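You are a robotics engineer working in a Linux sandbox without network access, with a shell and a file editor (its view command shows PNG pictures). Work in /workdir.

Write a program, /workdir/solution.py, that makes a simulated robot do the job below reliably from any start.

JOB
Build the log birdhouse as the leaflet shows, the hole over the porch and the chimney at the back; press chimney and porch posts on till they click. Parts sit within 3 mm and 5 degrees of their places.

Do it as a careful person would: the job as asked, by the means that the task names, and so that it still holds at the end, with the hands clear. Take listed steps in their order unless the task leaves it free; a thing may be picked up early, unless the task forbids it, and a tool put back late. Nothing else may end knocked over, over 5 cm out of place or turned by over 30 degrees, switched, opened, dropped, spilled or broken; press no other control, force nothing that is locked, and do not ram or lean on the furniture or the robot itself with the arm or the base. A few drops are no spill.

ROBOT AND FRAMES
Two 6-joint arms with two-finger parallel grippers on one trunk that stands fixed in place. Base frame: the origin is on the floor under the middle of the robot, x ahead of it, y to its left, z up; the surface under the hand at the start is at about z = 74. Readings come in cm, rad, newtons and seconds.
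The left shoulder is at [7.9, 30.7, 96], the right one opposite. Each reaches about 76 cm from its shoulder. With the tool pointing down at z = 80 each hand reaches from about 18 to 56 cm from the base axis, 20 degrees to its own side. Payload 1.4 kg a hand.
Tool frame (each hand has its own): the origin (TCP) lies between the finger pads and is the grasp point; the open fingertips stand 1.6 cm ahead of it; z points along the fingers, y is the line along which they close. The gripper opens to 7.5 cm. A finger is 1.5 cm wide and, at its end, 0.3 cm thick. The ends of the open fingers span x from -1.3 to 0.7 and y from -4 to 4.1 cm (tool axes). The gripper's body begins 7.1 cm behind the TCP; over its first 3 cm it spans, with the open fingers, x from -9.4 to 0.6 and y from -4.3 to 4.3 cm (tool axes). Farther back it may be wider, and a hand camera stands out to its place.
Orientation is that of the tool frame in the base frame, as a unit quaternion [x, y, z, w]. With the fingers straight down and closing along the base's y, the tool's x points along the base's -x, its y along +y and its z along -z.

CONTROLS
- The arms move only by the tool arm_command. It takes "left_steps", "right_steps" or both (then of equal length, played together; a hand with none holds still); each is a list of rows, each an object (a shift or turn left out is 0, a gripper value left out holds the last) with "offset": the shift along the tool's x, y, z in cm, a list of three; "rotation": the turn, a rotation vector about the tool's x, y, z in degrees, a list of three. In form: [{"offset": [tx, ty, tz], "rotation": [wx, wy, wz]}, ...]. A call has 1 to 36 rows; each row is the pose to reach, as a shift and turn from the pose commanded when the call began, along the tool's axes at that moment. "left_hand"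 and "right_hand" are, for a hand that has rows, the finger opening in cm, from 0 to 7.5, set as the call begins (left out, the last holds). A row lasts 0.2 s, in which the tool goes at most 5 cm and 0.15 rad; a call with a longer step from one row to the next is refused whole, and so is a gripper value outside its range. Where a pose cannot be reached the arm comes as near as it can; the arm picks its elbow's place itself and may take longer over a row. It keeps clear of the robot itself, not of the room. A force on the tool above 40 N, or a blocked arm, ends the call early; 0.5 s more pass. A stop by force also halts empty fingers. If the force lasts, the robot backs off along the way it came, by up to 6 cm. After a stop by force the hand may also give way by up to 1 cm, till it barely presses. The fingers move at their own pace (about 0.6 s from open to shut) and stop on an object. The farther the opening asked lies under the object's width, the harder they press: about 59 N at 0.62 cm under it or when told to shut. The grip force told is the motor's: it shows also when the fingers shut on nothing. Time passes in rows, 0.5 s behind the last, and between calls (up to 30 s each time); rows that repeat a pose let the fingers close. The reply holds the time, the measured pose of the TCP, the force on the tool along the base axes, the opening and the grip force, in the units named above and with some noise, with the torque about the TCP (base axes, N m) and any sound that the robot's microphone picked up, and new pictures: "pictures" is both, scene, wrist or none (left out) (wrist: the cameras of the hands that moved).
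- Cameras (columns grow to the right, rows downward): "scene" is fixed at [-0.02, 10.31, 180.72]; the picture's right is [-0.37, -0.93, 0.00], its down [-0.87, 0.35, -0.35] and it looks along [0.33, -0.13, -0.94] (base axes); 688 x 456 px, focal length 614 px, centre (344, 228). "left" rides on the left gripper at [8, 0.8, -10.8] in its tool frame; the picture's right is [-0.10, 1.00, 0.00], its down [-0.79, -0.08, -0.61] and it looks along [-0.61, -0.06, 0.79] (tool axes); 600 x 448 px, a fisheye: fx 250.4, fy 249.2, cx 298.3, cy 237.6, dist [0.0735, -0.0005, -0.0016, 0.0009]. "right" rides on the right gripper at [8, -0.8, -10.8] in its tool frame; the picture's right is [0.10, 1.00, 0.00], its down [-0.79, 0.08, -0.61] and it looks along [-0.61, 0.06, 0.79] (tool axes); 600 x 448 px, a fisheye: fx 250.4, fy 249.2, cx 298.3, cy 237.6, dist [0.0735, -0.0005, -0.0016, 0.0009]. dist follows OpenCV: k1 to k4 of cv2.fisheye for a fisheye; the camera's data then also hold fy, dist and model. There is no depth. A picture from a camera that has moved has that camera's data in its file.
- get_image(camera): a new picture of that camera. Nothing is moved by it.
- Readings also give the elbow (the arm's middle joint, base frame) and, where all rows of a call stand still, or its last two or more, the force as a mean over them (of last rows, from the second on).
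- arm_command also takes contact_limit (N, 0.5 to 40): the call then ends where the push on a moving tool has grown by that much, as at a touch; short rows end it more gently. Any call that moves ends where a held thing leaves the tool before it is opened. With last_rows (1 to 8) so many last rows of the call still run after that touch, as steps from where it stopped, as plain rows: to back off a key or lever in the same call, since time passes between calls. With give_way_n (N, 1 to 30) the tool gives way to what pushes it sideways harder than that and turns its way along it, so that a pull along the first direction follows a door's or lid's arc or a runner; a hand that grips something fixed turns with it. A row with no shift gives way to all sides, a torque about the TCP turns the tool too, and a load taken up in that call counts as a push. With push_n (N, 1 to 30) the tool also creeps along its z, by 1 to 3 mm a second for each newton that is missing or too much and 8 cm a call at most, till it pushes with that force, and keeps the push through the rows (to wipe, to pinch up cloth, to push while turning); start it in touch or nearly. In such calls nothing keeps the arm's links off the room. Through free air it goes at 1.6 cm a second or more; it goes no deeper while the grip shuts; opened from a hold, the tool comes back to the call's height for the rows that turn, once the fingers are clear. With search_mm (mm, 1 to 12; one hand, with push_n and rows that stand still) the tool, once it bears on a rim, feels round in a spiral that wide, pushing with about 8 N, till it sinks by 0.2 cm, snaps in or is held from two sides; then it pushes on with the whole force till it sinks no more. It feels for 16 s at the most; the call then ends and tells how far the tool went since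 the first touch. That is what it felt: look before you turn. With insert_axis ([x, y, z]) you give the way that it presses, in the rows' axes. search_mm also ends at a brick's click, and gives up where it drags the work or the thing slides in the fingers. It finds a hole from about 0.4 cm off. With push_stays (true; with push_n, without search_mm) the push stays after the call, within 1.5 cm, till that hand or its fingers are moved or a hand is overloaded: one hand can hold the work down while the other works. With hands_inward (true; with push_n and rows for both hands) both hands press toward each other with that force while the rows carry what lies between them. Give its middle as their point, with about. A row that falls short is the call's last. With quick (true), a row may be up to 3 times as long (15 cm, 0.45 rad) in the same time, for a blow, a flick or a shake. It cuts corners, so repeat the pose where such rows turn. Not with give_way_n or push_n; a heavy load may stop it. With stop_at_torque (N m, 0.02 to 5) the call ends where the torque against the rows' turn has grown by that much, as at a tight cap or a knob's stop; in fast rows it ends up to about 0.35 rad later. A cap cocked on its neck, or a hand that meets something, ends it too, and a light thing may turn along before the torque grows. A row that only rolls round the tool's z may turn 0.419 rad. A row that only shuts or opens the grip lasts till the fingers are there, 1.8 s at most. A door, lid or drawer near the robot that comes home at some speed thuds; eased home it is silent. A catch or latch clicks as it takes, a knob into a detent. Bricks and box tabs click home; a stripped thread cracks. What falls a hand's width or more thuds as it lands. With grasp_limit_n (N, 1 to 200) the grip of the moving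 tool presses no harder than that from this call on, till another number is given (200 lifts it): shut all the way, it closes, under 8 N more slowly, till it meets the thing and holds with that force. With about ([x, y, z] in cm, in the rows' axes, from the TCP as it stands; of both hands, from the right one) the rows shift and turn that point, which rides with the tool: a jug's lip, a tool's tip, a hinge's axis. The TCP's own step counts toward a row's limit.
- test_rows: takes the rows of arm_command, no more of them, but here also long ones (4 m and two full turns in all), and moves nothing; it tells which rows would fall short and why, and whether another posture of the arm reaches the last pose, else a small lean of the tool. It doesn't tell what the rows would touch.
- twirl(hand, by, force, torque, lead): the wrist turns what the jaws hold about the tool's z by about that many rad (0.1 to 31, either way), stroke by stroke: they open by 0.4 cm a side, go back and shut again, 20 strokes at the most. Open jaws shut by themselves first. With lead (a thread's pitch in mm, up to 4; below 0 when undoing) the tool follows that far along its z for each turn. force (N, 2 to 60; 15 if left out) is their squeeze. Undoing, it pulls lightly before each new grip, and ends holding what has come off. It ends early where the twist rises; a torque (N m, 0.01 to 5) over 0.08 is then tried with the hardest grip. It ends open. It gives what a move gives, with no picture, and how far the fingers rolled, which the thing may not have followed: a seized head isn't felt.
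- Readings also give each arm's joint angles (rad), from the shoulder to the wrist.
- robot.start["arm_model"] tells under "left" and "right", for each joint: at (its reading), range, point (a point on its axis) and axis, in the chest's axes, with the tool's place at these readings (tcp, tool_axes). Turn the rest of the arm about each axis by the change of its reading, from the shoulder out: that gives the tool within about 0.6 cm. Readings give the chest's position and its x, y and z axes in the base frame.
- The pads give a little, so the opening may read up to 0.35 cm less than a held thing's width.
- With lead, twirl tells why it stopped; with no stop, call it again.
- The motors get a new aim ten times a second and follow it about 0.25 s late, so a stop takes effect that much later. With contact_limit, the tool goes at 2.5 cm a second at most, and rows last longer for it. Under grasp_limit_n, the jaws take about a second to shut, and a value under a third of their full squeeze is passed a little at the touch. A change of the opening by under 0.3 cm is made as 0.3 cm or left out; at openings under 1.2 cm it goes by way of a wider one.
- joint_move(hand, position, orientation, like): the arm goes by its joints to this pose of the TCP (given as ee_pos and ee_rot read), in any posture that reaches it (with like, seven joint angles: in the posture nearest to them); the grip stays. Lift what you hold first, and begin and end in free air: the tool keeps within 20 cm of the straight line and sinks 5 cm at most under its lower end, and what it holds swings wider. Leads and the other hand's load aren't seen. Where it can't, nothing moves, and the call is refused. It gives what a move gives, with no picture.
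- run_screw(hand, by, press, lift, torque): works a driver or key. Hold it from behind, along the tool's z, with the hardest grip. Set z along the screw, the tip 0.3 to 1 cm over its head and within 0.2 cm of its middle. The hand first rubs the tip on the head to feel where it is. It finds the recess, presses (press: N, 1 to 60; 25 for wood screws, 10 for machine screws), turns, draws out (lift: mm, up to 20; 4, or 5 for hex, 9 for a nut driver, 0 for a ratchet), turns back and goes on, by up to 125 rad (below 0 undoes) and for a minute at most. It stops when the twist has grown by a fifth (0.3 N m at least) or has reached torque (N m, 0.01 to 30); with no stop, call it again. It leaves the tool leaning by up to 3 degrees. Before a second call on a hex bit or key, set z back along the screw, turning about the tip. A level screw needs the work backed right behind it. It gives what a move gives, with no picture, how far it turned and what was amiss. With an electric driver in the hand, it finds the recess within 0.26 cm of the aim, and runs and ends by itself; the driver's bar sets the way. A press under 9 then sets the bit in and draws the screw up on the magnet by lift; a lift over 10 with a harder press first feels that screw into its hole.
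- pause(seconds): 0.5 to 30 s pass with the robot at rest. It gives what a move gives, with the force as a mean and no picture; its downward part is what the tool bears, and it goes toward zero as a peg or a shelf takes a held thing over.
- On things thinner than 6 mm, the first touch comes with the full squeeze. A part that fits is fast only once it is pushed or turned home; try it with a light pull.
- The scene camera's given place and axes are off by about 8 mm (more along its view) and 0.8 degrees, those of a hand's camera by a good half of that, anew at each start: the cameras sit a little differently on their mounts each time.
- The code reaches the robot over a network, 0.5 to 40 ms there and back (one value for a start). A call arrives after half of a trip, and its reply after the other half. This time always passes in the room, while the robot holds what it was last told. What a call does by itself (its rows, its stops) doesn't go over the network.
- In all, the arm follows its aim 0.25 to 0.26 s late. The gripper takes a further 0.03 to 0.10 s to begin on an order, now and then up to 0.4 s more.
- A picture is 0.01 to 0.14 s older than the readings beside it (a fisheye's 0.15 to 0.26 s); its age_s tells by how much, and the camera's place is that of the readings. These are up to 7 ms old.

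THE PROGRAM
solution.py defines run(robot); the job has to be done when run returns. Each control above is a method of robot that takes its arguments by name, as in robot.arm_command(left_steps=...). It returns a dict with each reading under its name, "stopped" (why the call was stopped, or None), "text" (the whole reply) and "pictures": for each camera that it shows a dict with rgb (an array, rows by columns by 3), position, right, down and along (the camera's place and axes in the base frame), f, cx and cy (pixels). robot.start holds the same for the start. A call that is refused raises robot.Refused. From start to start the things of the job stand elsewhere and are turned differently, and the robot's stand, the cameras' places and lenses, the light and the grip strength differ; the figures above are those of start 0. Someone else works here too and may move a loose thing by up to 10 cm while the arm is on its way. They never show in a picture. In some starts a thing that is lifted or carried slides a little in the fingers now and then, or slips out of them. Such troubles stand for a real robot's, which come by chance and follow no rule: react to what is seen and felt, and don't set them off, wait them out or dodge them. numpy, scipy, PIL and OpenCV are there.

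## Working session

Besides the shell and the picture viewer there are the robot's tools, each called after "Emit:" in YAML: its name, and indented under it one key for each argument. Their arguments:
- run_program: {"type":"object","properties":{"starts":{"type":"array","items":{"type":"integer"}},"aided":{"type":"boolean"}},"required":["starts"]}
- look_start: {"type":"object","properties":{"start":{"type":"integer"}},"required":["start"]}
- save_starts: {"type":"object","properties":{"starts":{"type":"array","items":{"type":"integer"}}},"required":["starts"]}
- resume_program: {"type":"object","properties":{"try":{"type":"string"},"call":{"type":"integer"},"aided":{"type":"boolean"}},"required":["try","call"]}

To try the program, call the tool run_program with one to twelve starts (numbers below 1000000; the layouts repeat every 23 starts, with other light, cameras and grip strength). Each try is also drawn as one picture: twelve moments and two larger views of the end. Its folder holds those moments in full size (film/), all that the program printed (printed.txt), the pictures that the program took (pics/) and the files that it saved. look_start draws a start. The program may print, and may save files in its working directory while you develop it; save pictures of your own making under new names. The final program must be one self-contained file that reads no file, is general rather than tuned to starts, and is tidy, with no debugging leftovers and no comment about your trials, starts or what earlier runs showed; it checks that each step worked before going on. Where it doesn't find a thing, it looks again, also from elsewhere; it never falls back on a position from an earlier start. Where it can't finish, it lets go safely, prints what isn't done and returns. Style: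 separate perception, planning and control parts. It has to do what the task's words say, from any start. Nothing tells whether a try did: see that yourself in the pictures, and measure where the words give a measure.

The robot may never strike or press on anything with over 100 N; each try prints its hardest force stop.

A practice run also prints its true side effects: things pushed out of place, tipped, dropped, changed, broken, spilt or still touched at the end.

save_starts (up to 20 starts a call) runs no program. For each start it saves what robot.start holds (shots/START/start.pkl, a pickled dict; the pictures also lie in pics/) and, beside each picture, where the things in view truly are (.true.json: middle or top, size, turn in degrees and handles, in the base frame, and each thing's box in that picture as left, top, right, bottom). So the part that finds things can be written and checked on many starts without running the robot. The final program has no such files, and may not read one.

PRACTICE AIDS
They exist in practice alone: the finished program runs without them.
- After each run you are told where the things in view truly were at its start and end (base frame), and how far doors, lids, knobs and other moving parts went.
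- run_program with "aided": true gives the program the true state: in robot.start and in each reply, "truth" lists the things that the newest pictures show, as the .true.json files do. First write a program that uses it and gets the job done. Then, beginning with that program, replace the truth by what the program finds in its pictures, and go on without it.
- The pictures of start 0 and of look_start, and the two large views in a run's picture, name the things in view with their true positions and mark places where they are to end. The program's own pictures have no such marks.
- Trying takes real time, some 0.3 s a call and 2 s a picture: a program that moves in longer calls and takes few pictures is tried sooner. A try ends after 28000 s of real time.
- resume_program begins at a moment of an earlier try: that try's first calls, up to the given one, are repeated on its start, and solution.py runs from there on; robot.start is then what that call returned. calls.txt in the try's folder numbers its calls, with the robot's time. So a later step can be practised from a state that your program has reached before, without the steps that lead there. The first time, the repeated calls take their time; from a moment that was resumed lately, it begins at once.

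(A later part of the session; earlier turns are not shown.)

```bash
cd /workdir; sed -n 1,330p src/50_planning.py
```

```text
# =============================================================================
# Planning: free room, routes, grips, and places to put things
# =============================================================================

ROBOT_BODY = Shape([block(-20, 16, -43, 43, 79, 87)] + [turned([(8.5, 80), (8.5, 112)], (6, y)) for y in (30, -30)],
                   step=20)
TRANSIT_MARGIN = 1.6
HOVER = 3.5                     # height over a grip from which the hand looks and comes down
TIP = shift(-0.1, 0, -1.55)     # the TCP as seen from the middle of the fingertips


class Limb:
    """An arm with balls round its hand and what that holds (a thing in the tool frame), widened for their uncertainty."""

    def __init__(self, model, opening, held=None):
        self.model, self.balls = model, hand_balls(opening, model.mount())
        self.balls[:, 3] += 0.06 + 0.025 * norm(self.balls[:, [X, Z]] - (0, 1.6))
        if held is not None:
            points = apply(held.pose, held.shape.points[::3])
            self.balls = np.vstack([self.balls, np.insert(points, 3, 0.2, axis=1)])


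class Room:
    """What the arms keep clear of: known things, foreign ground of unknown height, and holds that failed."""

    def __init__(self, things, ground=None, failed=()):
        self.things, self.ground, self.failed = list(things), ground, failed

    def without(self, *things):
        return Room([thing for thing in self.things if thing not in things], self.ground, self.failed)

    def with_(self, *things):
        return Room(self.things + list(things), self.ground, self.failed)

    def reluctance(self, model, tools):
        """Extra cost of tool poses that are much like those of failed holds."""
        costs = np.zeros(tools.shape[:-2])
        for hold in (hold for hold in self.failed if hold.model is model):
            near = norm(tools[..., :3, 3] - hold.tool[:3, 3]) < 3.0
            alike = (tools[..., :3, :3] * hold.tool[:3, :3]).sum((-1, -2)) > 1 + 2 * np.cos(18 * DEG)
            costs += 3.5 * near * alike
        return costs

    def clearance(self, tools, limb, limit=TRANSIT_MARGIN):
        """For each tool pose, how far the arm stays from known things and from foreign ground."""
        hand = self.free(apply(tools, limb.balls[:, :3]), limb.balls[:, 3], limit, body=True)
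        return np.minimum(hand, self.free(*limb.model.link_balls(tools), limit))

    def free(self, centres, radii, limit, body=False):
        """For each set of balls, how far it stays from known things and from foreign ground."""
        points = centres.reshape(-1, 3)
        radii = np.resize(radii, len(points))
        free = np.minimum(points[:, Z] - TABLE, radii + limit)
        low, high = points.min(0) - radii.max() - limit, points.max(0) + radii.max() + limit
        if body and low[X] < ROBOT_BODY.high[X]:
            free = ROBOT_BODY.distance(points, free)
        for thing in self.things:
            corners = apply(thing.pose, thing.shape.corners)
            if (corners.min(0) < high).all() and (corners.max(0) > low).all():
                free = thing.shape.distance(apply(inverse(thing.pose), points), free)
        foreign = radii + limit if self.ground is None else self.ground.from_foreign(points)
        both = np.minimum(np.stack([free, foreign], -1) - radii[:, None], limit)
        return both.reshape(centres.shape[:-1] + (2,)).min(-2)


def detours(model, tool):
    """Poses higher up, farther back or more upright than a tool pose."""
    offset = tool[:2, 3] - model.base[:2]
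    inward, backward = -np.r_[unit(offset), 0], np.cross(tool[:3, Y], (0, 0, -1))
    ways = [0 * inward, 7 * inward, 15 * inward, 9 * backward, 18 * backward]
    poses = [pose(p=way + (0, 0, up)) @ tool for way in ways for up in (0.5, 3, 7, 12)]
    swing, roll = model.solve(tool)[0][[0, 5]]
    poses += [aim(np.r_[model.base[:2] - inward[:2] * out, z], swing / DEG, 20) @ spin(Z, -roll * share)
              for out, z in ((34, 97), (42, 99), (40, 106)) for share in (0, 1)]
    return poses


def joint_line(model, first, last, step):
    """Joint angles on the straight way between two postures, about step cm apart at the hand."""
    distance, angle = gap(*model.chain([first, last])[0])
    count = int(max(distance + 12 * angle, 30 * np.abs(last - first).max()) / step) + 2
    return first + np.outer(np.linspace(0, 1, count), last - first)


def plan_route(limb, room, start, goal, loaded=False):
    """The corners, as joint angles, of a clear way between two true tool poses, or None.

    A loaded hand would rather stay over the table.
    """
    model = limb.model
    tools = np.array([start, goal] + detours(model, start) + detours(model, goal))
    angles, reach = model.angles_for(tools)
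    clear = room.clearance(tools, limb)
    needed = np.minimum(clear - 0.15, TRANSIT_MARGIN - 0.15)
    usable = (reach > 0.03) & (clear[:, 0] > 1.0) & (clear[:, 1] >= needed[:2, 1].min())
    usable[:2] = True
    angles, needed = angles[usable], needed[usable]
    lengths = norm((angles[:, None] - angles) * (1.5, 1, 1, 0.7, 0.7, 0.4)) + 0.2
    if loaded:
        beyond = np.maximum(2 - room.ground.lookup(room.ground.inside, tools[usable, :3, 3]), 0)
        lengths += 0.3 * (beyond + beyond[:, None])
    checked = set()
    while True:
        total, parents = dijkstra(lengths, indices=1, return_predecessors=True)
        if np.isinf(total[0]):
            return None
        path = [0]
        while path[-1] != 1:
            path.append(parents[path[-1]])
        for a, b in zip(path, path[1:]):
            if (a, b) not in checked:
                way = model.true_pose(model.chain(joint_line(model, angles[a], angles[b], 1.5))[0])
                if (room.clearance(way, limb) < np.minimum(needed[a], needed[b])).any():
                    lengths[a, b] = lengths[b, a] = 0
                    break
                checked.add((a, b))
        else:
            return angles[path]


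class Grips:
    """The ways to hold a kind of part: tool poses in its frame, widths and costs.

    The firm ones serve for building, the makeshift ones only to fetch a part nearer.
    """

    def __init__(self, firm, makeshift=()):
        firm = list(firm)
        tools, self.widths, self.costs = map(np.array, zip(*firm, *makeshift))
        self.tools, self.firm = tools @ TIP, np.arange(len(tools)) < len(firm)
        self.costs[~self.firm] += 2.5


def tips_at(x, y, lowest, yaw, pitch):
    """The fingertips over a point, with their lower corner at a height."""
    return aim((x, y, lowest + 0.47 * abs(np.sin(pitch * DEG))), yaw, pitch)


def grips_along(places, lowest, width, yaw=0):
    """Grips from above on the sides of a part that runs along its x, or at a yaw to that."""
    for place, pitch in itertools.product(places, range(-20, 60, 5)):
        yield spin(Z, yaw * DEG) @ tips_at(place, 0, lowest, 0, pitch), width, 0.4 * abs(place) + ((pitch - 15) / 35) ** 2


def makeshift_grips_on_log(shape):
    """By the end, with one finger in the notch, which also serves to roll it; and across a log that lies on its side."""
    for end, pitch in itertools.product((1, -1), (-38, 10, 25, 35, 45, 52)):
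        yield tips_at(end * (shape.high[X] - 0.6), 0.15 * np.sign(pitch), 0.58, 90, pitch), LOG_END, 0.5
    for tool, width, cost in grips_along((0, 1.5, -1.5), -0.6, 2.0):
        yield spin(X, np.pi / 2) @ tool, width, cost


def grips_on_roof_peg():
    for yaw, pitch in itertools.product(range(0, 360, 30), (20, 35, 50)):
        yield tips_at(0, CHIMNEY_Y, RIDGE + 0.25, yaw, pitch) @ shift(-0.2), 0.6, 0.0


def grips_on_stub(height, width, depth):
    """Grips on a small upright part; laid on its side, it is met at a pitch 90 degrees less."""
    for pitch in range(40, 75, 5):
        yield aim((0, 0, height), 0, pitch) @ shift(z=depth), width, ((pitch - 55) / 15) ** 2


def grips_on_lying_stub(shape):
    """Grips along a small lying part, a little skew to it, and from end to end."""
    length, width = shape.high[Z], 2 * shape.high[X]
    upright = shift(z=0.45 * length) @ spin(Y, -np.pi / 2)
    for pitch in (0, 20, 35, 44, 49):
        for way, skew in itertools.product((0, 180), (0, 18, -18, 35, -35)):
            tips = tips_at(0, 0, -0.36 * width, way + skew, pitch)
            yield upright @ tips, width + abs(skew) / 22, (skew / 20) ** 2 - 2
        for way in (1, -1):
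            yield upright @ tips_at(0.05 * length, way * pitch / 120, -0.38 * width, way * 90, pitch), length, 0.0


def grips_on_sills():
    for x, yaw in itertools.product((DOWEL_X, -DOWEL_X), (90, -90)):
        for tool, width, cost in grips_along((-5.3, -4.6, -0.7, 0, 0.7, 1.4, 2.1), 0.12, 2.0, yaw):
            yield shift(x, HOUSE_Y, PLATE) @ tool, width, cost


LONG_GRIPS = Grips(grips_along((0, 1, -1, 2, -2), -0.6, 2.0), makeshift_grips_on_log(LONG_SHAPE))
SHORT_GRIPS = Grips(grips_along((0, 1, -1), -0.6, 2.0), makeshift_grips_on_log(SHORT_SHAPE))
GABLE_GRIPS = Grips(grips_along((0.3,), 5.0, 1.6))
GRIPS = {
    FLOOR: Grips(grips_on_sills()),
    LONG_PLAIN: LONG_GRIPS, LONG_GREEN: LONG_GRIPS, SHORT_PLAIN: SHORT_GRIPS, SHORT_GREEN: SHORT_GRIPS,
    FRONT_GABLE: GABLE_GRIPS, BACK_GABLE: GABLE_GRIPS,
    ROOF: Grips(itertools.chain(*(grips_along((0.3, -0.7), 8.75, 1.8, yaw) for yaw in (90, -90))), grips_on_roof_peg()),
    CHIMNEY: Grips(grips_on_stub(1.55, 2.5, 0.6), grips_on_lying_stub(CHIMNEY_SHAPE)),
    POST: Grips(grips_on_stub(2.2, 1.6, 0.24), grips_on_lying_stub(POST_SHAPE)),
}


def reach_costs(model, tools, rise):
    """How awkward tool poses are for an arm, also when raised; infinite where it can't get."""
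    costs = np.full(tools.shape[:-2], np.inf)
    likely = (tools[..., Z, Z] < -0.35) & (norm(tools[..., :2, 3] - model.base[:2]) < 76)
    angles, reach = model.angles_for(tools[likely])
    reach = np.minimum(reach, model.angles_for(raised(tools[likely], rise))[1])
    fine = (reach > 0.05) & (angles[:, 2] < 140 * DEG)
    costs[likely] = np.where(fine, 0.12 / np.maximum(reach, 0.05) + 0.15 * (angles[:, 4:] ** 2).sum(1), np.inf)
    return costs


class Hold:
    """One arm's hand on a part at one place."""

    def __init__(self, model, thing, tool, width, opening, cost):
        self.model, self.thing, self.tool = model, thing, tool
        self.width, self.opening, self.cost = width, opening, cost

    @property
    def grip(self):
        return inverse(self.thing.pose) @ self.tool


def find_holds(models, room, thing, rise=HOVER, only=None, grips=None):
    """The best clear hold for each arm and grip, keyed by both; the room includes the thing."""
    grips, holds, only = grips or GRIPS[thing.kind], {}, only and set(only)
    poses = thing.pose @ thing.kind.symmetries
    tools = poses[:, None] @ grips.tools
    for model in models:
        costs = reach_costs(model, tools, rise) + room.reluctance(model, tools)
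        if only is not None:
            costs[:, [(model, index) not in only for index in range(len(grips.costs))]] = np.inf
        for width in np.unique(grips.widths):
            which = np.argwhere(np.isfinite(costs) & (grips.widths == width))
            for spare, penalty in ((1.7, 0), (1.2, 0.3), (0.8, 1.0)):
                if not len(which):
                    break
                way = raised(tools[tuple(which.T)], np.linspace(0, rise, int(rise / 3) + 2)[:, None])
                clear = room.clearance(way, Limb(model, width + spare), 1.0).min(0)
                for (side, index), (known, foreign) in zip(which, clear):
                    cost = costs[side, index] + penalty + 4 * max(0.15 - known, 0) + 0.7 * (1 - foreign)
                    best = holds.get((model, index))
                    if known > 0 and (best is None or cost < best.cost):
                        holds[model, index] = Hold(model, thing.at(poses[side]), tools[side, index], width,
                                                   width + spare, cost)
                which = which[(clear[:, 0] < 0.15) & (clear[:, 0] > -0.6)]
    return holds


class Move:
    """Takes a part with one hold and sets it down elsewhere with the same grip."""

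    def __init__(self, thing, take, give, cost):
        self.thing, self.take, self.give, self.cost = thing, take, give, cost


def direct_move(thing, takes, gives):
    costs = GRIPS[thing.kind].costs
    moves = [Move(thing, take, gives[key], take.cost + gives[key].cost + costs[key[1]])
             for key, take in takes.items() if key in gives]
    return min(moves, key=lambda move: move.cost, default=None)


def clear_grips(model, things, thing, rise, grips):
    """Grip numbers and tool poses that fit on a thing among others, whatever the arm can reach."""
    rows = []
    tools = (thing.pose @ thing.kind.symmetries)[:, None] @ grips.tools
    for width in np.unique(grips.widths):
        which = np.argwhere((tools[..., Z, Z] < -0.35) & (grips.widths == width))
        if len(which):
            way = raised(tools[tuple(which.T)], np.linspace(0, rise, 3)[:, None])
            balls = Limb(model, width + 1.2).balls
            clear = Room(things + [thing]).free(apply(way, balls[:, :3]), balls[:, 3], 0.5)
            rows += list(which[clear.min(0)[:, 0] > 0.02])
    sides, indices = np.array(rows, int).reshape(-1, 2).T
    return indices, tools[sides, indices]


def travel_costs(model, tools, rise):
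    """Reach costs that also rule out a wrist or a camera too near the robot's body."""
    costs, balls = reach_costs(model, tools, rise), Limb(model, 2.0).balls
    fine = np.isfinite(costs)
    if fine.any():
        bulk = balls[balls[:, 3] > 2.3]
        clear = ROBOT_BODY.distance(apply(tools[fine], bulk[:, :3]).reshape(-1, 3), 10).reshape(-1, len(bulk)) - bulk[:, 3]
        costs[fine] += np.where(clear.min(1) > 1.5, np.maximum(4 - clear.min(1), 0), np.inf)
    return costs


def footprint(thing, spacing=1.5):
    """Points that cover the ground under a thing."""
    corners = apply(thing.pose, thing.shape.corners) * (1, 1, 0)
    outline = corners[ConvexHull(corners[:, :2]).vertices]
    rim = np.vstack([np.linspace(a, b, int(norm(b - a) / spacing) + 1, endpoint=False)
                     for a, b in zip(outline, np.roll(outline, 1, axis=0))])
    rim = rim[np.unique((rim / 0.6).round(), axis=0, return_index=True)[1]]
    return np.vstack([rim] + [rim[::2] + share * (rim.mean(0) - rim[::2]) for share in (0.35, 0.7)])


class Spots:
    """The free places on the table for a part in one rest, and what it costs each arm and grip to get there."""

    def __init__(self, models, room, thing, rest, keep_off, grips):
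        ground = room.ground
        places = itertools.product(np.arange(22, 70, 2.0), np.arange(-46, 51, 2.0), [TABLE])
        yaws = np.arange(0, np.pi if thing.kind in LOGS + GABLES else 2 * np.pi, 22.5 * DEG)
        flats = pose(turn(Z, yaws)[:, None], np.array(list(places))).reshape(-1, 4, 4)
        points = apply(flats, footprint(thing.at(rest)))
        field = np.minimum(ground.field(room.without(thing).things + list(keep_off)), ground.foreign)
        free = ground.lookup(np.minimum(field, ground.inside + (0 if thing.kind is POST else 1)), points).min(1)
        chosen = np.flatnonzero(free > 1.3)
        chosen = np.random.default_rng(len(chosen)).permutation(chosen)[:700]
        self.things = [thing.at(flat @ rest) for flat in flats[chosen]]
        self.crowding = 0.6 * np.maximum(3 - free[chosen], 0)
        indices, tools = clear_grips(models[0], [], thing.at(raised(rest, TABLE)), 0.0, grips)
        tools = flats[chosen] @ raised(tools, -TABLE)[:, None]
        self.costs = {}
        for model in models:
            for index, costs in zip(indices, travel_costs(model, tools, HOVER)):
                self.costs[model, index] = np.minimum(costs, self.costs.get((model, index), np.inf))
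        self.grip_costs = grips.costs

    def cheapest(self, ends):
        """For each spot, the least cost of a move between it and one of the ends: costs keyed like holds."""
        options = [self.costs[key] + self.grip_costs[key[1]] + cost for key, cost in ends.items() if key in self.costs]
        return np.min(options + [np.full(len(self.things), np.inf)], axis=0) + self.crowding


REGRIP = 3.0                    # cost of setting a part down and taking it again


def plan_stopover(models, room, thing, takes, gives, keep_off=(), rest=None):
    """The first move of the cheapest way to the gives by way of the table; without gives, just out of the way."""
    rest = rest_of(thing) if rest is None else rest
    spots, others = Spots(models, room, thing, rest, keep_off, GRIPS[thing.kind]), room.without(thing)
    if not spots.things:
```

```bash
cd /workdir; sed -n 330,571p src/50_planning.py; cat src/60_control.py
```

```text
    if not spots.things:
        return None
    if gives:
        last = spots.cheapest({key: hold.cost for key, hold in gives.items()}) + REGRIP
        onward = np.minimum(last, spots.cheapest({key: (c + last).min() for key, c in spots.costs.items()}) + REGRIP)
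    else:
        last, onward = None, 0.03 * norm(np.array([spot.middle for spot in spots.things]) - thing.middle)
    total, moves = spots.cheapest({key: hold.cost for key, hold in takes.items()}) + onward, []
    poses = np.array([spot.pose for spot in spots.things])
    for _ in range(25):
        best = total.argmin()
        if np.isinf(total[best]) or len(moves) == 3:
            break
        spot = spots.things[best]
        holds = find_holds(models, others.with_(spot), spot, only=[*takes, *gives])
        move, later = direct_move(thing, takes, holds), onward[best]
        if gives and later == last[best]:
            second = direct_move(spot, holds, gives)
            later = second.cost + REGRIP if second else np.inf
        if move and np.isfinite(later):
            move.cost += later + spots.crowding[best]
            moves.append(move)
        distance, angle = gap(poses, spot.pose)
        total[(distance < 4) & (angle < 0.6)] = np.inf
    return min(moves, key=lambda move: move.cost, default=None)


def on_its_side(thing):
    return thing.kind in LOGS and abs(thing.pose[Z, Z]) < 0.7


def plan_righting(models, room, log, takes, keep_off):
    """A move that rolls a log from its side onto its notches, or takes it to where there is room for that."""
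    grips, upright = GRIPS[log.kind], log.kind.rests[0][0]
    by_end = itertools.product(models, np.flatnonzero(grips.widths == LOG_END))
    rolling = {key: Hold(key[0], log, None, LOG_END, None, 0.0) for key in by_end}
    return (plan_stopover(models, room, log, takes, {}, keep_off, upright)
            or plan_stopover(models, room, log, takes, rolling, [*keep_off, log]))


def present_grip(held, width):
    return Grips([(inverse(TIP @ held.pose), width, 0.0)])


def hold_as_it_is(model, room, held, width, goal, rise):
    """The hold that puts the part in the hand at a goal without a new grip, or None."""
    return find_holds([model], room.with_(goal), goal, rise, grips=present_grip(held, width)).get((model, 0))


def releases(held):
    """Poses over the table from which the part in the hand comes to rest when let go; the gentlest first.

    Where the hand can't lean far enough, the part is left to tip over the last bit.
    """
    def fingers(rest):
        return (rest @ inverse(held.pose))[:3, Z]

    rests = [min(group[0] @ held.kind.symmetries, key=lambda rest: fingers(rest)[Z]) for group in held.kind.rests]
    yield from sorted(rests, key=lambda rest: fingers(rest)[Z])
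    for tilt, drop in ((12 * DEG, 0.3), (24 * DEG, 0.3), (24 * DEG, 0.8)) if held.kind not in GABLES else ():
        tilted = from_twist(np.r_[0, 0, 0, tilt * unit(np.cross(fingers(rests[0]), (0, 0, -1)))]) @ rests[0]
        yield raised(tilted, drop - apply(tilted, held.shape.corners)[:, Z].min())


def plan_put_down(model, room, held, width, tool):
    """A hold that puts the part in the hand on a free spot not far off, or None."""
    for rest in releases(held):
        spots = Spots([model], room, held, rest, (), present_grip(held, width))
        costs = spots.cheapest({(model, 0): 0.0}) + [0.03 * norm(spot.middle - tool[:3, 3]) for spot in spots.things]
        order = np.argsort(costs)[:min(np.isfinite(costs).sum(), 60)]
        holds = (hold_as_it_is(model, room, held, width, spots.things[index], HOVER) for index in order)
        best = min(itertools.islice(filter(None, holds), 6), key=lambda hold: hold.cost, default=None)
        if best:
            return best
    return None


def firm_holds(models, room, goal, rise):
    firm = itertools.product(models, np.flatnonzero(GRIPS[goal.kind].firm))
    return find_holds(models, room.with_(goal), goal, rise, only=list(firm))


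def plan_unblocking(models, room, loose, target, is_free):
    """A move that takes away a loose part which keeps the hands from a target."""
    near = [thing for thing in loose if thing is not target and norm(thing.middle - target.middle) < 25]
    near.sort(key=lambda thing: norm(thing.middle - target.middle) - 2 * thing.middle[Z])
    culprits = [thing for thing in near if is_free(room.without(thing))]
    for thing in culprits or (near if is_free(room.without(*near)) else []):
        move = plan_stopover(models, room, thing, find_holds(models, room, thing), {}, [bulk([target], 7), thing])
        if move:
            return move
    return None


def plan_delivery(models, room, candidates, goal, rise):
    """The next move that brings one of the candidates toward a goal, and whether it gets there."""
    gives = candidates and firm_holds(models, room, goal, rise)
    if not gives:
        return None, False
    takes = {thing: find_holds(models, room, thing) for thing in candidates}
    direct = min(filter(None, (direct_move(thing, takes[thing], gives) for thing in candidates)),
                 key=lambda move: move.cost, default=None)
    if direct and direct.cost < 4 + REGRIP:
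        return direct, True
    graspable = sorted((t for t in candidates if takes[t]),
                       key=lambda t: (on_its_side(t), min(hold.cost for hold in takes[t].values())))
    stopovers = (plan_righting(models, room, thing, takes[thing], [goal]) if on_its_side(thing) else
                 plan_stopover(models, room, thing, takes[thing], gives, [goal]) for thing in graspable)
    stopover = next(filter(None, stopovers), None)
    if direct and (stopover is None or direct.cost < stopover.cost + 1):
        return direct, True
    return stopover, False


def floor_way(start, goal, count=9):
    """Poses of the floor as it slides to a goal, or to each of several; it turns mostly toward the end."""
    shares = np.linspace(0, 1, count).reshape((-1,) + (1,) * (goal.ndim - 2))
    yaws = heading(start) + heading(inverse(start) @ goal) * shares ** 1.5
    return pose(turn(Z, yaws), start[:3, 3] + shares[..., None] * (goal[..., :3, 3] - start[:3, 3]))


def in_floors_way(way, thing, spare=0.9):
    """Whether a loose thing is where the floor slides, or crowds the place where it stops."""
    local = apply(inverse(way), footprint(thing, 3.0))
    beside = norm(np.maximum(np.abs(local[..., :2]) - FLOOR.hull.high[:2], 0)).min(-1)
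    wanted = 2.5 * spare if thing.middle[Z] > TABLE + 2 else 0.0
    return (beside.min(0) < np.minimum(spare, beside[0] - 0.1)) | (beside[-1] < wanted)


def house_before(seat, floor_pose):
    """The floor and what is built on it by the time that a seat is due."""
    return [Thing(FLOOR, floor_pose)] + [earlier.on(floor_pose) for earlier in SEATS[:SEATS.index(seat)]]


def bulk(things, margin):
    """A block round some things, square to the first of them."""
    corners = np.vstack([apply(inverse(things[0].pose) @ thing.pose, thing.shape.corners) for thing in things])
    zone = things[0].at(things[0].pose)
    zone.shape = Shape([block(*np.c_[corners.min(0) - margin, corners.max(0) + margin].ravel())], step=20)
    return zone


def last_seat(kind):
    return [seat for seat in SEATS if seat.kind is kind][-1]


def seat_costs(models, floors, seat, loose):
    """For each pose of the floor, the cost of the best way to fill a seat, with a change of hands if need be."""
    base, grips = shift(z=TABLE), GRIPS[seat.kind]
    indices, tools = clear_grips(models[0], house_before(seat, base), seat.on(base), seat.entry, grips)
    lying_there = Thing(seat.kind, base @ seat.kind.rests[0][0])
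    usable = np.flatnonzero(np.isin(indices, clear_grips(models[0], [], lying_there, 0.0, grips)[0]) & grips.firm[indices])
    directions = np.c_[tools[usable, :3, Z] / 0.17, tools[usable, :3, X] / 0.5].round()
    usable = usable[np.unique(directions, axis=0, return_index=True)[1]]
    tools, best = floors[:, None] @ raised(tools[usable], -TABLE), np.full(len(floors), np.inf)
    for model in models:
        far = [model.outward * thing.middle[Y] < -10 for thing in loose if thing.kind is seat.kind]
        costs = travel_costs(model, tools, seat.entry + 2) + grips.costs[indices[usable]]
        best = np.minimum(best, costs.min(1, initial=np.inf) + (REGRIP + 1) * np.mean(far or [0]))
    return best


def rank_sites(models, ground, floor, loose, seats, stuck):
    """Places for the floor from which the arms reach all the seats, and their costs."""
    places = np.array(list(itertools.product(np.arange(32, 55, 2), np.arange(-16, 17, 2), [TABLE])))
    yaws = heading(floor.pose) + np.arange(-180, 180, 12) * DEG
    sites = np.concatenate([floor.pose[None], pose(turn(Z, yaws)[:, None], places).reshape(-1, 4, 4)])
    distance, angle = gap(floor.pose, sites)
    costs = np.r_[-2 * REGRIP, np.zeros(len(sites) - 1)] + 0.1 * distance + 3 * angle
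    outline = footprint(Thing(FLOOR, pose()), 4.0)
    costs[1:][ground.lookup(ground.inside, apply(sites[1:], outline)).min(1) < -1] = np.inf
    for number, seat in enumerate(sorted(seats, key=lambda seat: not seat.clicks)):
        if number == min(2, len(seats) - 1):
            way = floor_way(floor.pose, sites)
            foreign = ground.lookup(ground.foreign, apply(way, outline)).min(-1)
            costs[foreign.min(0) < np.minimum(1.0, foreign[0] - 0.1)] = np.inf
            costs += sum((REGRIP + 1 + 20 * (thing in stuck)) * in_floors_way(way, thing) for thing in loose)
        keep = np.argsort(costs)[:min(np.isfinite(costs).sum(), 5000 if number < 3 else 1000 if number < 7 else 300)]
        if not len(keep):
            break
        sites, costs = sites[keep], costs[keep] + seat_costs(models, sites[keep], seat, loose)
    return sites, costs


def choose_site(models, room, house, seats, stuck):
    """Where the floor should stand, and which loose parts have to make way first; None if nowhere."""
    loose, best = room.without(*house).things, (np.inf, None)
    sites, costs = rank_sites(models, room.ground, house[0], loose, seats, stuck)
    holds = {}
    for thing in loose:
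        later = [other for other in loose if PARTS.index(other.kind) > max(PARTS.index(thing.kind), len(LOGS) - 1)]
        holds[thing] = list(find_holds(models, Room([thing] + later, room.ground), thing).values())
    graspable = functools.cache(lambda thing: bool(find_holds(models, room, thing)))

    def walled_in(thing, site):
        walls = Room(house_before(last_seat(thing.kind), site))
        return norm(thing.middle - site[:3, 3]) < 35 and holds[thing] and not any(
            walls.clearance(hold.tool[None], Limb(hold.model, hold.opening))[0, 0] > 0.9
            for hold in holds[thing])

    for index in np.argsort(costs)[:40]:
        if costs[index] < best[0]:
            way = floor_way(house[0].pose, sites[index])
            movers = [thing for thing in loose if in_floors_way(way, thing)]
            walled = [thing for thing in loose if thing not in movers and walled_in(thing, sites[index])]
            cost = costs[index] + (REGRIP + 1) * len(walled) + 20 * sum(not graspable(t) for t in movers + walled)
            best = min(best, (cost, (sites[index], movers + walled)), key=lambda option: option[0])
    return best[1]


def plan_slide(models, room, house, goal):
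    """The hold on a sill or a top log with which an arm slides the floor farthest toward a goal, and the floor's way."""
    floor, best = house[0], (np.inf, None, None)
    way, loose = floor_way(floor.pose, goal, 17), room.without(*house)
    for thing in (thing for thing in house[-2:] if thing.kind in LOGS + [FLOOR]):
        rise = TABLE + DOWEL_TOP - thing.pose[Z, 3] - (PLATE if thing is floor else 0) + 0.5
        for (_, index), hold in firm_holds(models, room.without(thing), thing, rise).items():
            tools = way @ inverse(floor.pose) @ hold.tool
            costs = travel_costs(hold.model, tools, rise)
            count = int(np.cumprod(np.isfinite(costs)).sum())
            if count < 3:
                continue
            cost = hold.cost + GRIPS[thing.kind].costs[index] + costs[:count].max() + 0.8 * (len(way) - count)
            if cost < best[0] and loose.clearance(tools[:count], Limb(hold.model, hold.opening))[:, 0].min() > 0.3:
                best = cost, hold, way[:count]
    return best[1:]


def look_poses(model, room, target, distance):
    """Clear tool poses whose camera has a point in full view, the most convenient first."""
    bearing = np.arctan2(*(target - model.base)[1::-1]) / DEG
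    angles = np.array(list(itertools.product(range(-100, 101, 20), range(-15, 76, 15), (-25, 0, 25))))
    tools = np.array([aim((0, 0, 0), bearing + yaw, pitch, lean) for yaw, pitch, lean in angles])
    cameras = tools @ model.mount()
    rays = cameras[:, :3, :3] @ unit(np.array([0, -0.4, 1]))
    tools[:, :3, 3] = target - distance * rays - cameras[:, :3, 3]
    costs = reach_costs(model, tools, 0.0) + 3 * (1 + rays[:, Z])
    order = np.argsort(costs)[:np.isfinite(costs).sum()]
    if not len(order):
        return []
    clear = room.clearance(tools[order], Limb(model, WIDEST))
    return list(tools[order[(clear > 1.5).all(1)]])
# =============================================================================
# Control: moving one arm
# =============================================================================

def eased(count):
    """Shares of a way that starts and ends softly."""
    shares = np.arange(1, count + 1) / count
    return shares * shares * (3 - 2 * shares)


class Arm:
    """Turns true tool poses into rows for one arm, and reports what it feels and sees."""

    def __init__(self, robot, side):
        self.robot, self.side, self.reply = robot, side, robot.start
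        self.model = ArmModel(robot.start, side)
        self.commanded, self.trim = self.read, np.eye(4)
        self.held, self.grip_width, self.parked, self.clicked = None, 0.0, False, False

    @property
    def read(self):
        return read_pose(self.reply, self.side)

    @property
    def tool(self):
        return self.model.true_pose(self.read)

    @property
    def opening(self):
        return self.reply[self.side + "_width"]

    @property
    def grips_something(self):
        return self.opening > 0.5 * self.grip_width

    @property
    def squeezes(self):
        return self.reply[self.side + "_grasp_force"] > 5

    def _rows(self, commands):
        twists, last = to_twist(inverse(self.commanded) @ np.array(commands)), np.zeros(3)
        for rotation in twists[:, 3:]:
            other_way = rotation - 2 * np.pi * unit(rotation)
            last = rotation[:] = min(rotation.copy(), other_way, key=lambda option: norm(option - last))
        return {self.side + "_steps": [{"offset": t[:3].tolist(), "rotation": (t[3:] / DEG).tolist()} for t in twists]}

    def _heed(self, reply):
        self.reply = reply
        self.clicked |= any(sound in reply["text"].partition("heard:")[2] for sound in ("snap", "click"))

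    def play(self, commands, opening=None):
        """Sends poses as the arm reads them; raises Trouble if the arm is stopped on the way."""
        hand = {} if opening is None else {self.side + "_hand": float(min(opening, WIDEST))}
        while commands:
            count = max(np.cumprod(gap(self.commanded, np.array(commands[:36]))[1] < 3.0).sum(), 1)
            part, commands = commands[:count], commands[count:]
            self._heed(self.robot.arm_command(**self._rows(part), **hand))
            self.commanded = part[-1]
            reason = self.reply["stopped"] or "out of reach" in self.reply["text"] and "out of reach"
            if reason:
                self.relax()
                raise Trouble(f"the {self.side} arm stopped: {reason}")

    def relax(self):
        """Makes the present pose the command, so that the arm presses on nothing."""
        self.commanded, self.trim = self.read, np.eye(4)
        with contextlib.suppress(self.robot.Refused):
            self._heed(self.robot.joint_move(
                hand=self.side, position=self.reply[self.side + "_ee_pos"],
                orientation=self.reply[self.side + "_ee_rot"], like=self.reply[self.side + "_joint angles"]))

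    def can_reach(self, postures):
        """Asks the robot whether it can take these postures, one after the other."""
        tools = self.model.chain(postures[::-(len(postures) // 37 + 1)][::-1])[0]
        try:
            return "fall short" not in self.robot.test_rows(**self._rows(tools))["text"]
        except self.robot.Refused:
            return True

    def can_follow(self, corners):
        return self.can_reach(np.vstack([joint_line(self.model, a, b, 12)[1:] for a, b in zip(corners, corners[1:])]))

    def follow(self, corners, opening=None):
        """Travels through postures, easing into and out of each, and comes to rest."""
        commands, last = [], self.model.solve(self.commanded)[0]
        for corner in corners[1:]:
            for count in itertools.count(3):
                way = self.model.chain(last + np.outer(np.r_[0, eased(count)], corner - last))[0]
                distance, angle = gap(way[:-1], way[1:])
                if distance.max() < 4.0 and angle.max() < 0.135:
                    break
            commands, last = commands + list(way[1:]), corner
        self.trim = np.eye(4)
        self.play(commands + commands[-1:] * 2, opening)

    def _command_for(self, tools):
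        return self.model.chain(self.model.angles_for(tools)[0])[0] @ self.trim

    def glide(self, tool, step=0.35, rest=1):
        """Goes straight to a true tool pose, step cm in each row."""
        goal = self._command_for(tool)
        distance, angle = gap(self.commanded, goal)
        count = int(max(distance, 10 * angle) / step) + 1
        self.play(list(between(self.commanded, goal, np.arange(1, count + 1) / count)) + [goal] * rest)

    def sway_down(self, tool, height, width):
        """Sinks the last bit to a pose in small circles, so that edges slip past each other."""
        self.glide(raised(tool, height), step=0.5, rest=0)
        shares = np.arange(1, 22) / 21
        across, size = unit(tool[:3, Y] * (1, 1, 0)), width * np.minimum(1, 7 * (1 - shares))
        offsets = (np.outer(size * np.sin(7 * np.pi * shares), across)
                   + np.outer(0.6 * size * np.cos(7 * np.pi * shares), np.cross(across, (0, 0, 1))))
        self.play(list(self._command_for(raised(pose(p=offsets) @ tool, height * (1 - shares)))))

    def learn_lag(self):
        """From now on, glides make up for how far the arm rests off its command."""
        self.trim = inverse(self.read) @ self.commanded

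    def settle(self, tool, tolerance=0.05):
        """Glides to a pose and nudges the soft joints till they are there."""
        self.glide(tool)
        for _ in range(5):
            miss = to_twist(inverse(self.tool) @ tool)
            if norm((tool[:3, 3] - self.tool[:3, 3]) * (1, 1, 0.5)) < tolerance and norm(miss[3:]) < 0.4 * DEG:
                break
            self.trim = self.trim @ from_twist(miss)
            self.glide(tool, rest=0)

    def slide(self, tools):
        """Moves through true tool poses, easing in and out, about 3 cm a second."""
        way = self._command_for(tools)
        distance, angle = gap(way[:-1], way[1:])
        places = eased(int((distance.sum() + 15 * angle.sum()) / 0.6) + 3) * (len(way) - 1.001)
        self.play([between(way[int(p)], way[int(p) + 1], [p % 1])[0] for p in places])

    def press_down(self, point, force):
        """Presses down on a point of the held part and eases off again.

        Where the command for that would run into the robot's body, the push slants toward the fingers' way.
        """
        forces, ahead = force * np.r_[eased(9), 1, 1, 1, 1 - eased(7), 0], unit(self.read[:3, Z] * (1, 1, 0))
        for slant in (0.0, 0.2, 0.4):
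            postures = self.model.pressing(self.model.solve(self.commanded)[0], point, slant * ahead - (0, 0, 1), forces)
            if self.can_reach(postures[[4, 8]]):
                break
        with contextlib.suppress(Trouble):
            self.play(list(self.model.chain(postures)[0]))

    def stand_still(self):
        """Lets the arm come to rest and gets fresh readings."""
        self.trim = np.eye(4)
        self.play([self.commanded] * 3)

    def set_opening(self, opening):
        self.play([self.commanded] * 2, opening)

    def look(self):
        return View(self.model, self.reply, self.robot.get_image(camera=self.side)["pictures"][self.side])
```

```bash
cd /workdir; cat dev/hooks.py | head -220; cat dev/drops.py; cat show; cat /tmp/e.py; ls runs | tail -30
```

```text
# ---------------- development hooks (not part of the final program) ----------------
import pickle, time, traceback, os, sys
np.set_printoptions(precision=2, suppress=True, linewidth=200)
_LOG = open('log.txt', 'w'); _S = dict(calls=0, t=0.0, views=0, truth={})
def _log(*a): print(f"[{_S['calls']} {_S['t']:.0f}s]", *a, file=_LOG, flush=True)
_SHARED = {k.name: k for k in PARTS + [FLOOR]}; _SHARED.update({k.name + '.shape': k.shape for k in PARTS + [FLOOR]}); _SHARED.update({f'seat{i}': s for i, s in enumerate(SEATS)})
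class _P(pickle.Pickler):
    def persistent_id(self, o):
        if isinstance(o, _Robot): return 'robot'
        if isinstance(o, (Kind, Shape, Seat)): return next((n for n, v in _SHARED.items() if v is o), None)
class _U(pickle.Unpickler):
    def find_class(self, m, n): return globals()[n] if n in globals() and not m.startswith('numpy') else super().find_class(m, n)
    def persistent_load(self, n): return _S.get('robot') if n == 'robot' else _SHARED[n]
def _dump(o, name):
    import types; m = sys.modules.setdefault(__name__, types.ModuleType(__name__)); m.__dict__.update({k: v for k, v in globals().items() if isinstance(v, type)})
    with open(name, 'wb') as f: _P(f).dump(o)
class _Robot:
    def __init__(self, r): self.r, self.start, self.Refused = r, r.start, r.Refused
    def __getattr__(self, name):
        def call(**k):
            _S['calls'] += 1
            out = getattr(self.r, name)(**k); _S['t'] = out.get('t', _S['t'])
            if name == 'get_image' and out.get('truth'): _S['truth'] = out['truth']; pickle.dump(out['truth'], open(f"t{_S['calls']:04d}.pkl", 'wb'))
            if name == 'arm_command':
                side = 'left' if 'left_steps' in k else 'right'
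                extra = [l for l in out['text'].split('\n') if not l.startswith(('left_', 'right_', 'left joints', 'right joints', 't:', 'chest', 'time'))]
                if _S.get('pressing'): _log('     F', out[side + '_ft_force'], read_pose(out, side)[:3, 3])
                opts = {a: b for a, b in k.items() if not a.endswith('_steps')}
                if out['stopped'] or opts or extra: _log('   cmd', side, len(k[side + '_steps']), opts, 'w', out[side + '_width'], 'F', out[side + '_ft_force'], out['stopped'] or '', ' | '.join(extra)[:400])
            if name == 'test_rows' and 'fall short' in out['text']: _log('   TEST', out['text'][:500].replace('\n', ' '), len(list(k.values())[0]))
            return out
        return call
def _wrap(cls, name, before=None, after=None):
    f = getattr(cls, name)
    def g(self, *a, **k):
        if before: before(self, *a, **k)
        r = f(self, *a, **k)
        if after: after(self, r, *a, **k)
        return r
    setattr(cls, name, g)
def _wrapf(name, after):
    f = globals()[name]
    def g(*a, **k):
        t = time.process_time(); r = f(*a, **k); after(r, time.process_time() - t, *a, **k); return r
    globals()[name] = g
def _tw(A, B): return np.r_[B[:3, 3] - A[:3, 3], Rotation.from_matrix(B[:3, :3] @ A[:3, :3].T).as_rotvec() / DEG]
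def _look(arm, v):
    _S['views'] += 1; b = _S.get('b'); s = {k: x for k, x in v.__dict__.items() if k not in ('tones', '_colours', 'rgb', 'open')}
    _dump(dict(view=s, held=arm.held, house=b.house, loose=b.loose), f"v{_S['calls']:04d}.pkl"); _log('   look', arm.side, v.tool[:3, 3])
_wrap(Arm, 'look', after=_look)
def _moved(arm, r, tool, *a, **k):
    if not _S.get('in'): _log('     glide miss', _tw(tool, arm.tool), 'F', arm.reply[arm.side + '_ft_force'])
_wrap(Arm, 'glide', after=_moved)
def _s0(arm, *a): _S['in'] = _S['calls']
def _s1(arm, r, tool, *a): n = _S['calls'] - _S.pop('in'); _log('     settle', n, _tw(tool, arm.tool))
_wrap(Arm, 'settle', _s0, _s1)
_wrapf('sight_part', lambda f, t, v, th, o: sys._getframe(2).f_code.co_name in ('see_loose', 'set_down', 'has_gone') and _log(f'   part {th.kind.name} sup {f.support:.2f}/{f.count}', _tw(th.pose, f.pose), f'{t:.1f}s'))
_bm = BrickMatch.__init__
def _brick(self, views, th, o):
    _bm(self, views, th, o)
    if sys._getframe(1).f_code.co_name == 'see_loose': _log(f'   part chimney joint {len(views)} sup {self.support:.2f}', _tw(th.pose, self.pose))
BrickMatch.__init__ = _brick
_wrapf('sight_held', lambda f, t, v, h: _log(f'   held sup {f.support:.2f}/{f.count}', to_twist(inverse(v.tool) @ f.pose @ inverse(h.pose)) * np.r_[1, 1, 1, [1 / DEG] * 3], f'{t:.1f}s'))
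_wrapf('sight_house', lambda f, t, v, h, *a: _log(f'   house sup {f.support:.2f}/{f.count}', _tw(h[0].pose, f.pose), f'{t:.1f}s')) if 'sight_house' in globals() else 0
_wrapf('find_parts', lambda r, t, v, w, k, **kw: _log('  find', ['PROPPED' for x in r[0] if x.propped] or '', len(v), 'views', {k.name: n for k, n in w.items()} if len(w) < 4 else len(w), 'found', len(r[0]), 'doubt', [(x.kind.name, x.middle[:2].round().tolist(), round(float(x.support), 2)) for x in r[1][:3]], f'{t:.1f}s'))
_wrapf('choose_site', lambda r, t, m, room, h, s, *a: _log('  site', h[0].pose[:2, 3], round(heading(h[0].pose) / DEG), '->', r and (r[0][:2, 3], round(heading(r[0]) / DEG), [x.kind.name for x in r[1]]), f'{t:.1f}s'))
def _hold(h): return f"{h.model.side} {h.thing.middle[:2].round(1)} up {h.thing.pose[2, 2]:.1f} pitch {np.degrees(np.arcsin(-h.tool[2, 0])):.0f} w{h.width:.1f}/{h.opening:.1f} c{h.cost:.1f}"
_wrap(Builder, 'pick', lambda b, t, h: _log(' pick', t.kind.name, _hold(h)))
_wrap(Builder, 'set_down', lambda b, a, h: _log(' set_down', _hold(h)))
_wrap(Builder, 'insert', lambda b, a, s, h: _log(' insert', SEATS.index(s), _hold(h)))
_wrap(Builder, 'look_at', lambda b, p, *a, **k: _log(' look_at', p, a))
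_wrap(Builder, 'slide_floor', lambda b, s: _log(' slide'))
_wrap(Builder, 'note', lambda b, s, f, *a: _log(f'   SEAT {SEATS.index(s)} sup {f.support:.2f}/{f.count}', np.array(a), _tw(s.on(b.floor.pose).pose, f.pose)))
_wrapf('misfit', lambda r, t, *a: _log('   misfit', np.array(r)))
_wrap(Arm, 'press_down', lambda a, p, f: _log('   press', f, a.tool[:3, 3]), lambda a, r, p, f: _log('   pressed', a.clicked, a.tool[:3, 3]))
_wrap(Arm, 'sway_down', after=lambda a, r, t, *x: _log('     sway', x, _tw(t, a.tool), 'F', a.reply[a.side + '_ft_force']))
_wrap(Builder, 'line_up', lambda b, a, s, p, t, n: n and _log('   probe', n))
def _ckpt(b):
    _log('STEP', 20 - len(b.todo)); _dump((b, _S['calls']), f"ck{_S['calls']:04d}.pkl")
_wrap(Builder, 'step', _ckpt)
_init = Trouble.__init__
def _trouble(self, *a): Exception.__init__(self, *a); _log('TROUBLE', type(self).__name__, *a)
Trouble.__init__ = _trouble
_binit = Builder.__init__
def _builder(self, robot):
    if RESUME:
        b, _S['calls'] = _U(open(RESUME, 'rb')).load(); self.__dict__.update(b.__dict__); _fresh(self)
    else: _binit(self, robot)
    _S['b'] = self
Builder.__init__ = _builder
Thing.propped = False
def _fresh(b):
    for a in b.arms.values(): a.__dict__.setdefault('clicked', False)
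    for k, v in dict(surveys=0, tries=Counter(), faults={}, house_seen=False, stuck=[], postponed=False).items(): b.__dict__.setdefault(k, v)
DROP, DROP_KINDS = 0.0, PARTS
_wrap(Builder, 'pick', after=lambda b, r, t, h: _S.update(fresh=True))
_play = Arm.play
def _dropping(arm, commands, opening=None):
    rng = _S.setdefault('rng', np.random.default_rng(int(abs(arm.robot.start['left_ee_pos'][0] * 100)) + _S['calls']))
    if arm.held and len(commands) > 10 and _S.pop('fresh', False) and arm.held.kind in DROP_KINDS and rng.random() < DROP:
        k = int(rng.integers(4, 8)); _play(arm, commands[:k - 1]); _play(arm, commands[k - 1:k + 1], arm.opening + 1.0); _play(arm, commands[k:k + 1] * 2, 0)
        arm.relax(); raise Trouble(f'PRACTICE DROP of {arm.held.kind.name} at {arm.tool[:3, 3]}')
    return _play(arm, commands, opening)
Arm.play = _dropping
_bear = Builder.get_bearings
Builder.get_bearings = lambda self: None if RESUME else _bear(self)
_run = run
def run(robot):
    _S['robot'] = _Robot(robot)
    try: _run(_S['robot'])
    except Exception:
        _log(traceback.format_exc()); print(traceback.format_exc()[-300:])
    b = _S['b']; _log('END todo', len(b.todo)); print('todo', len(b.todo), 'calls', _S['calls'], 'cpu', round(time.process_time()))
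DROP = 0.3
#!/bin/bash
# show RUN FROM TO [extra-exclude]
awk -F'[][ ]' -v a=$2 -v b=$3 '$2>=a && $2<=b' /workdir/runs/$1/log.txt | grep -vE "glide miss|settle|STEP|look (left|right)|cmd .*\]  (stops so.*)?$|${4:-XXXX}" | sed -E 's/ +/ /g; s/ [0-9]+s\]/]/; s/ [0-9.]+s$//' | cut -c1-${W:-140}
import sys
def sub(f,a,b,n=1):
    p='/workdir/'+f; s=open(p).read(); assert s.count(a)==n,(f,a[:60],s.count(a)); open(p,'w').write(s.replace(a,b))
def between(f,a,b,new):
    p='/workdir/'+f; s=open(p).read(); i=s.index(a); j=s.index(b,i); open(p,'w').write(s[:i]+new+s[j:])
G,K,R,P,L,C,J,H=['src/10_geometry.py','src/20_kit.py','src/30_robot.py','src/40_perception.py','src/50_planning.py','src/60_control.py','src/70_job.py','dev/hooks.py']
024_start8
024_start9
025_start7
026_start0
026_start12
026_start13
026_start15
026_start16
026_start4
026_start5
026_start7
026_start8
026_start9
027_start13
027_start14
027_start17
027_start18
027_start19
027_start20
027_start21
027_start22
027_start7
027_start8
028_start7
029_start24
029_start26
029_start28
029_start32
029_start37
029_start43
```

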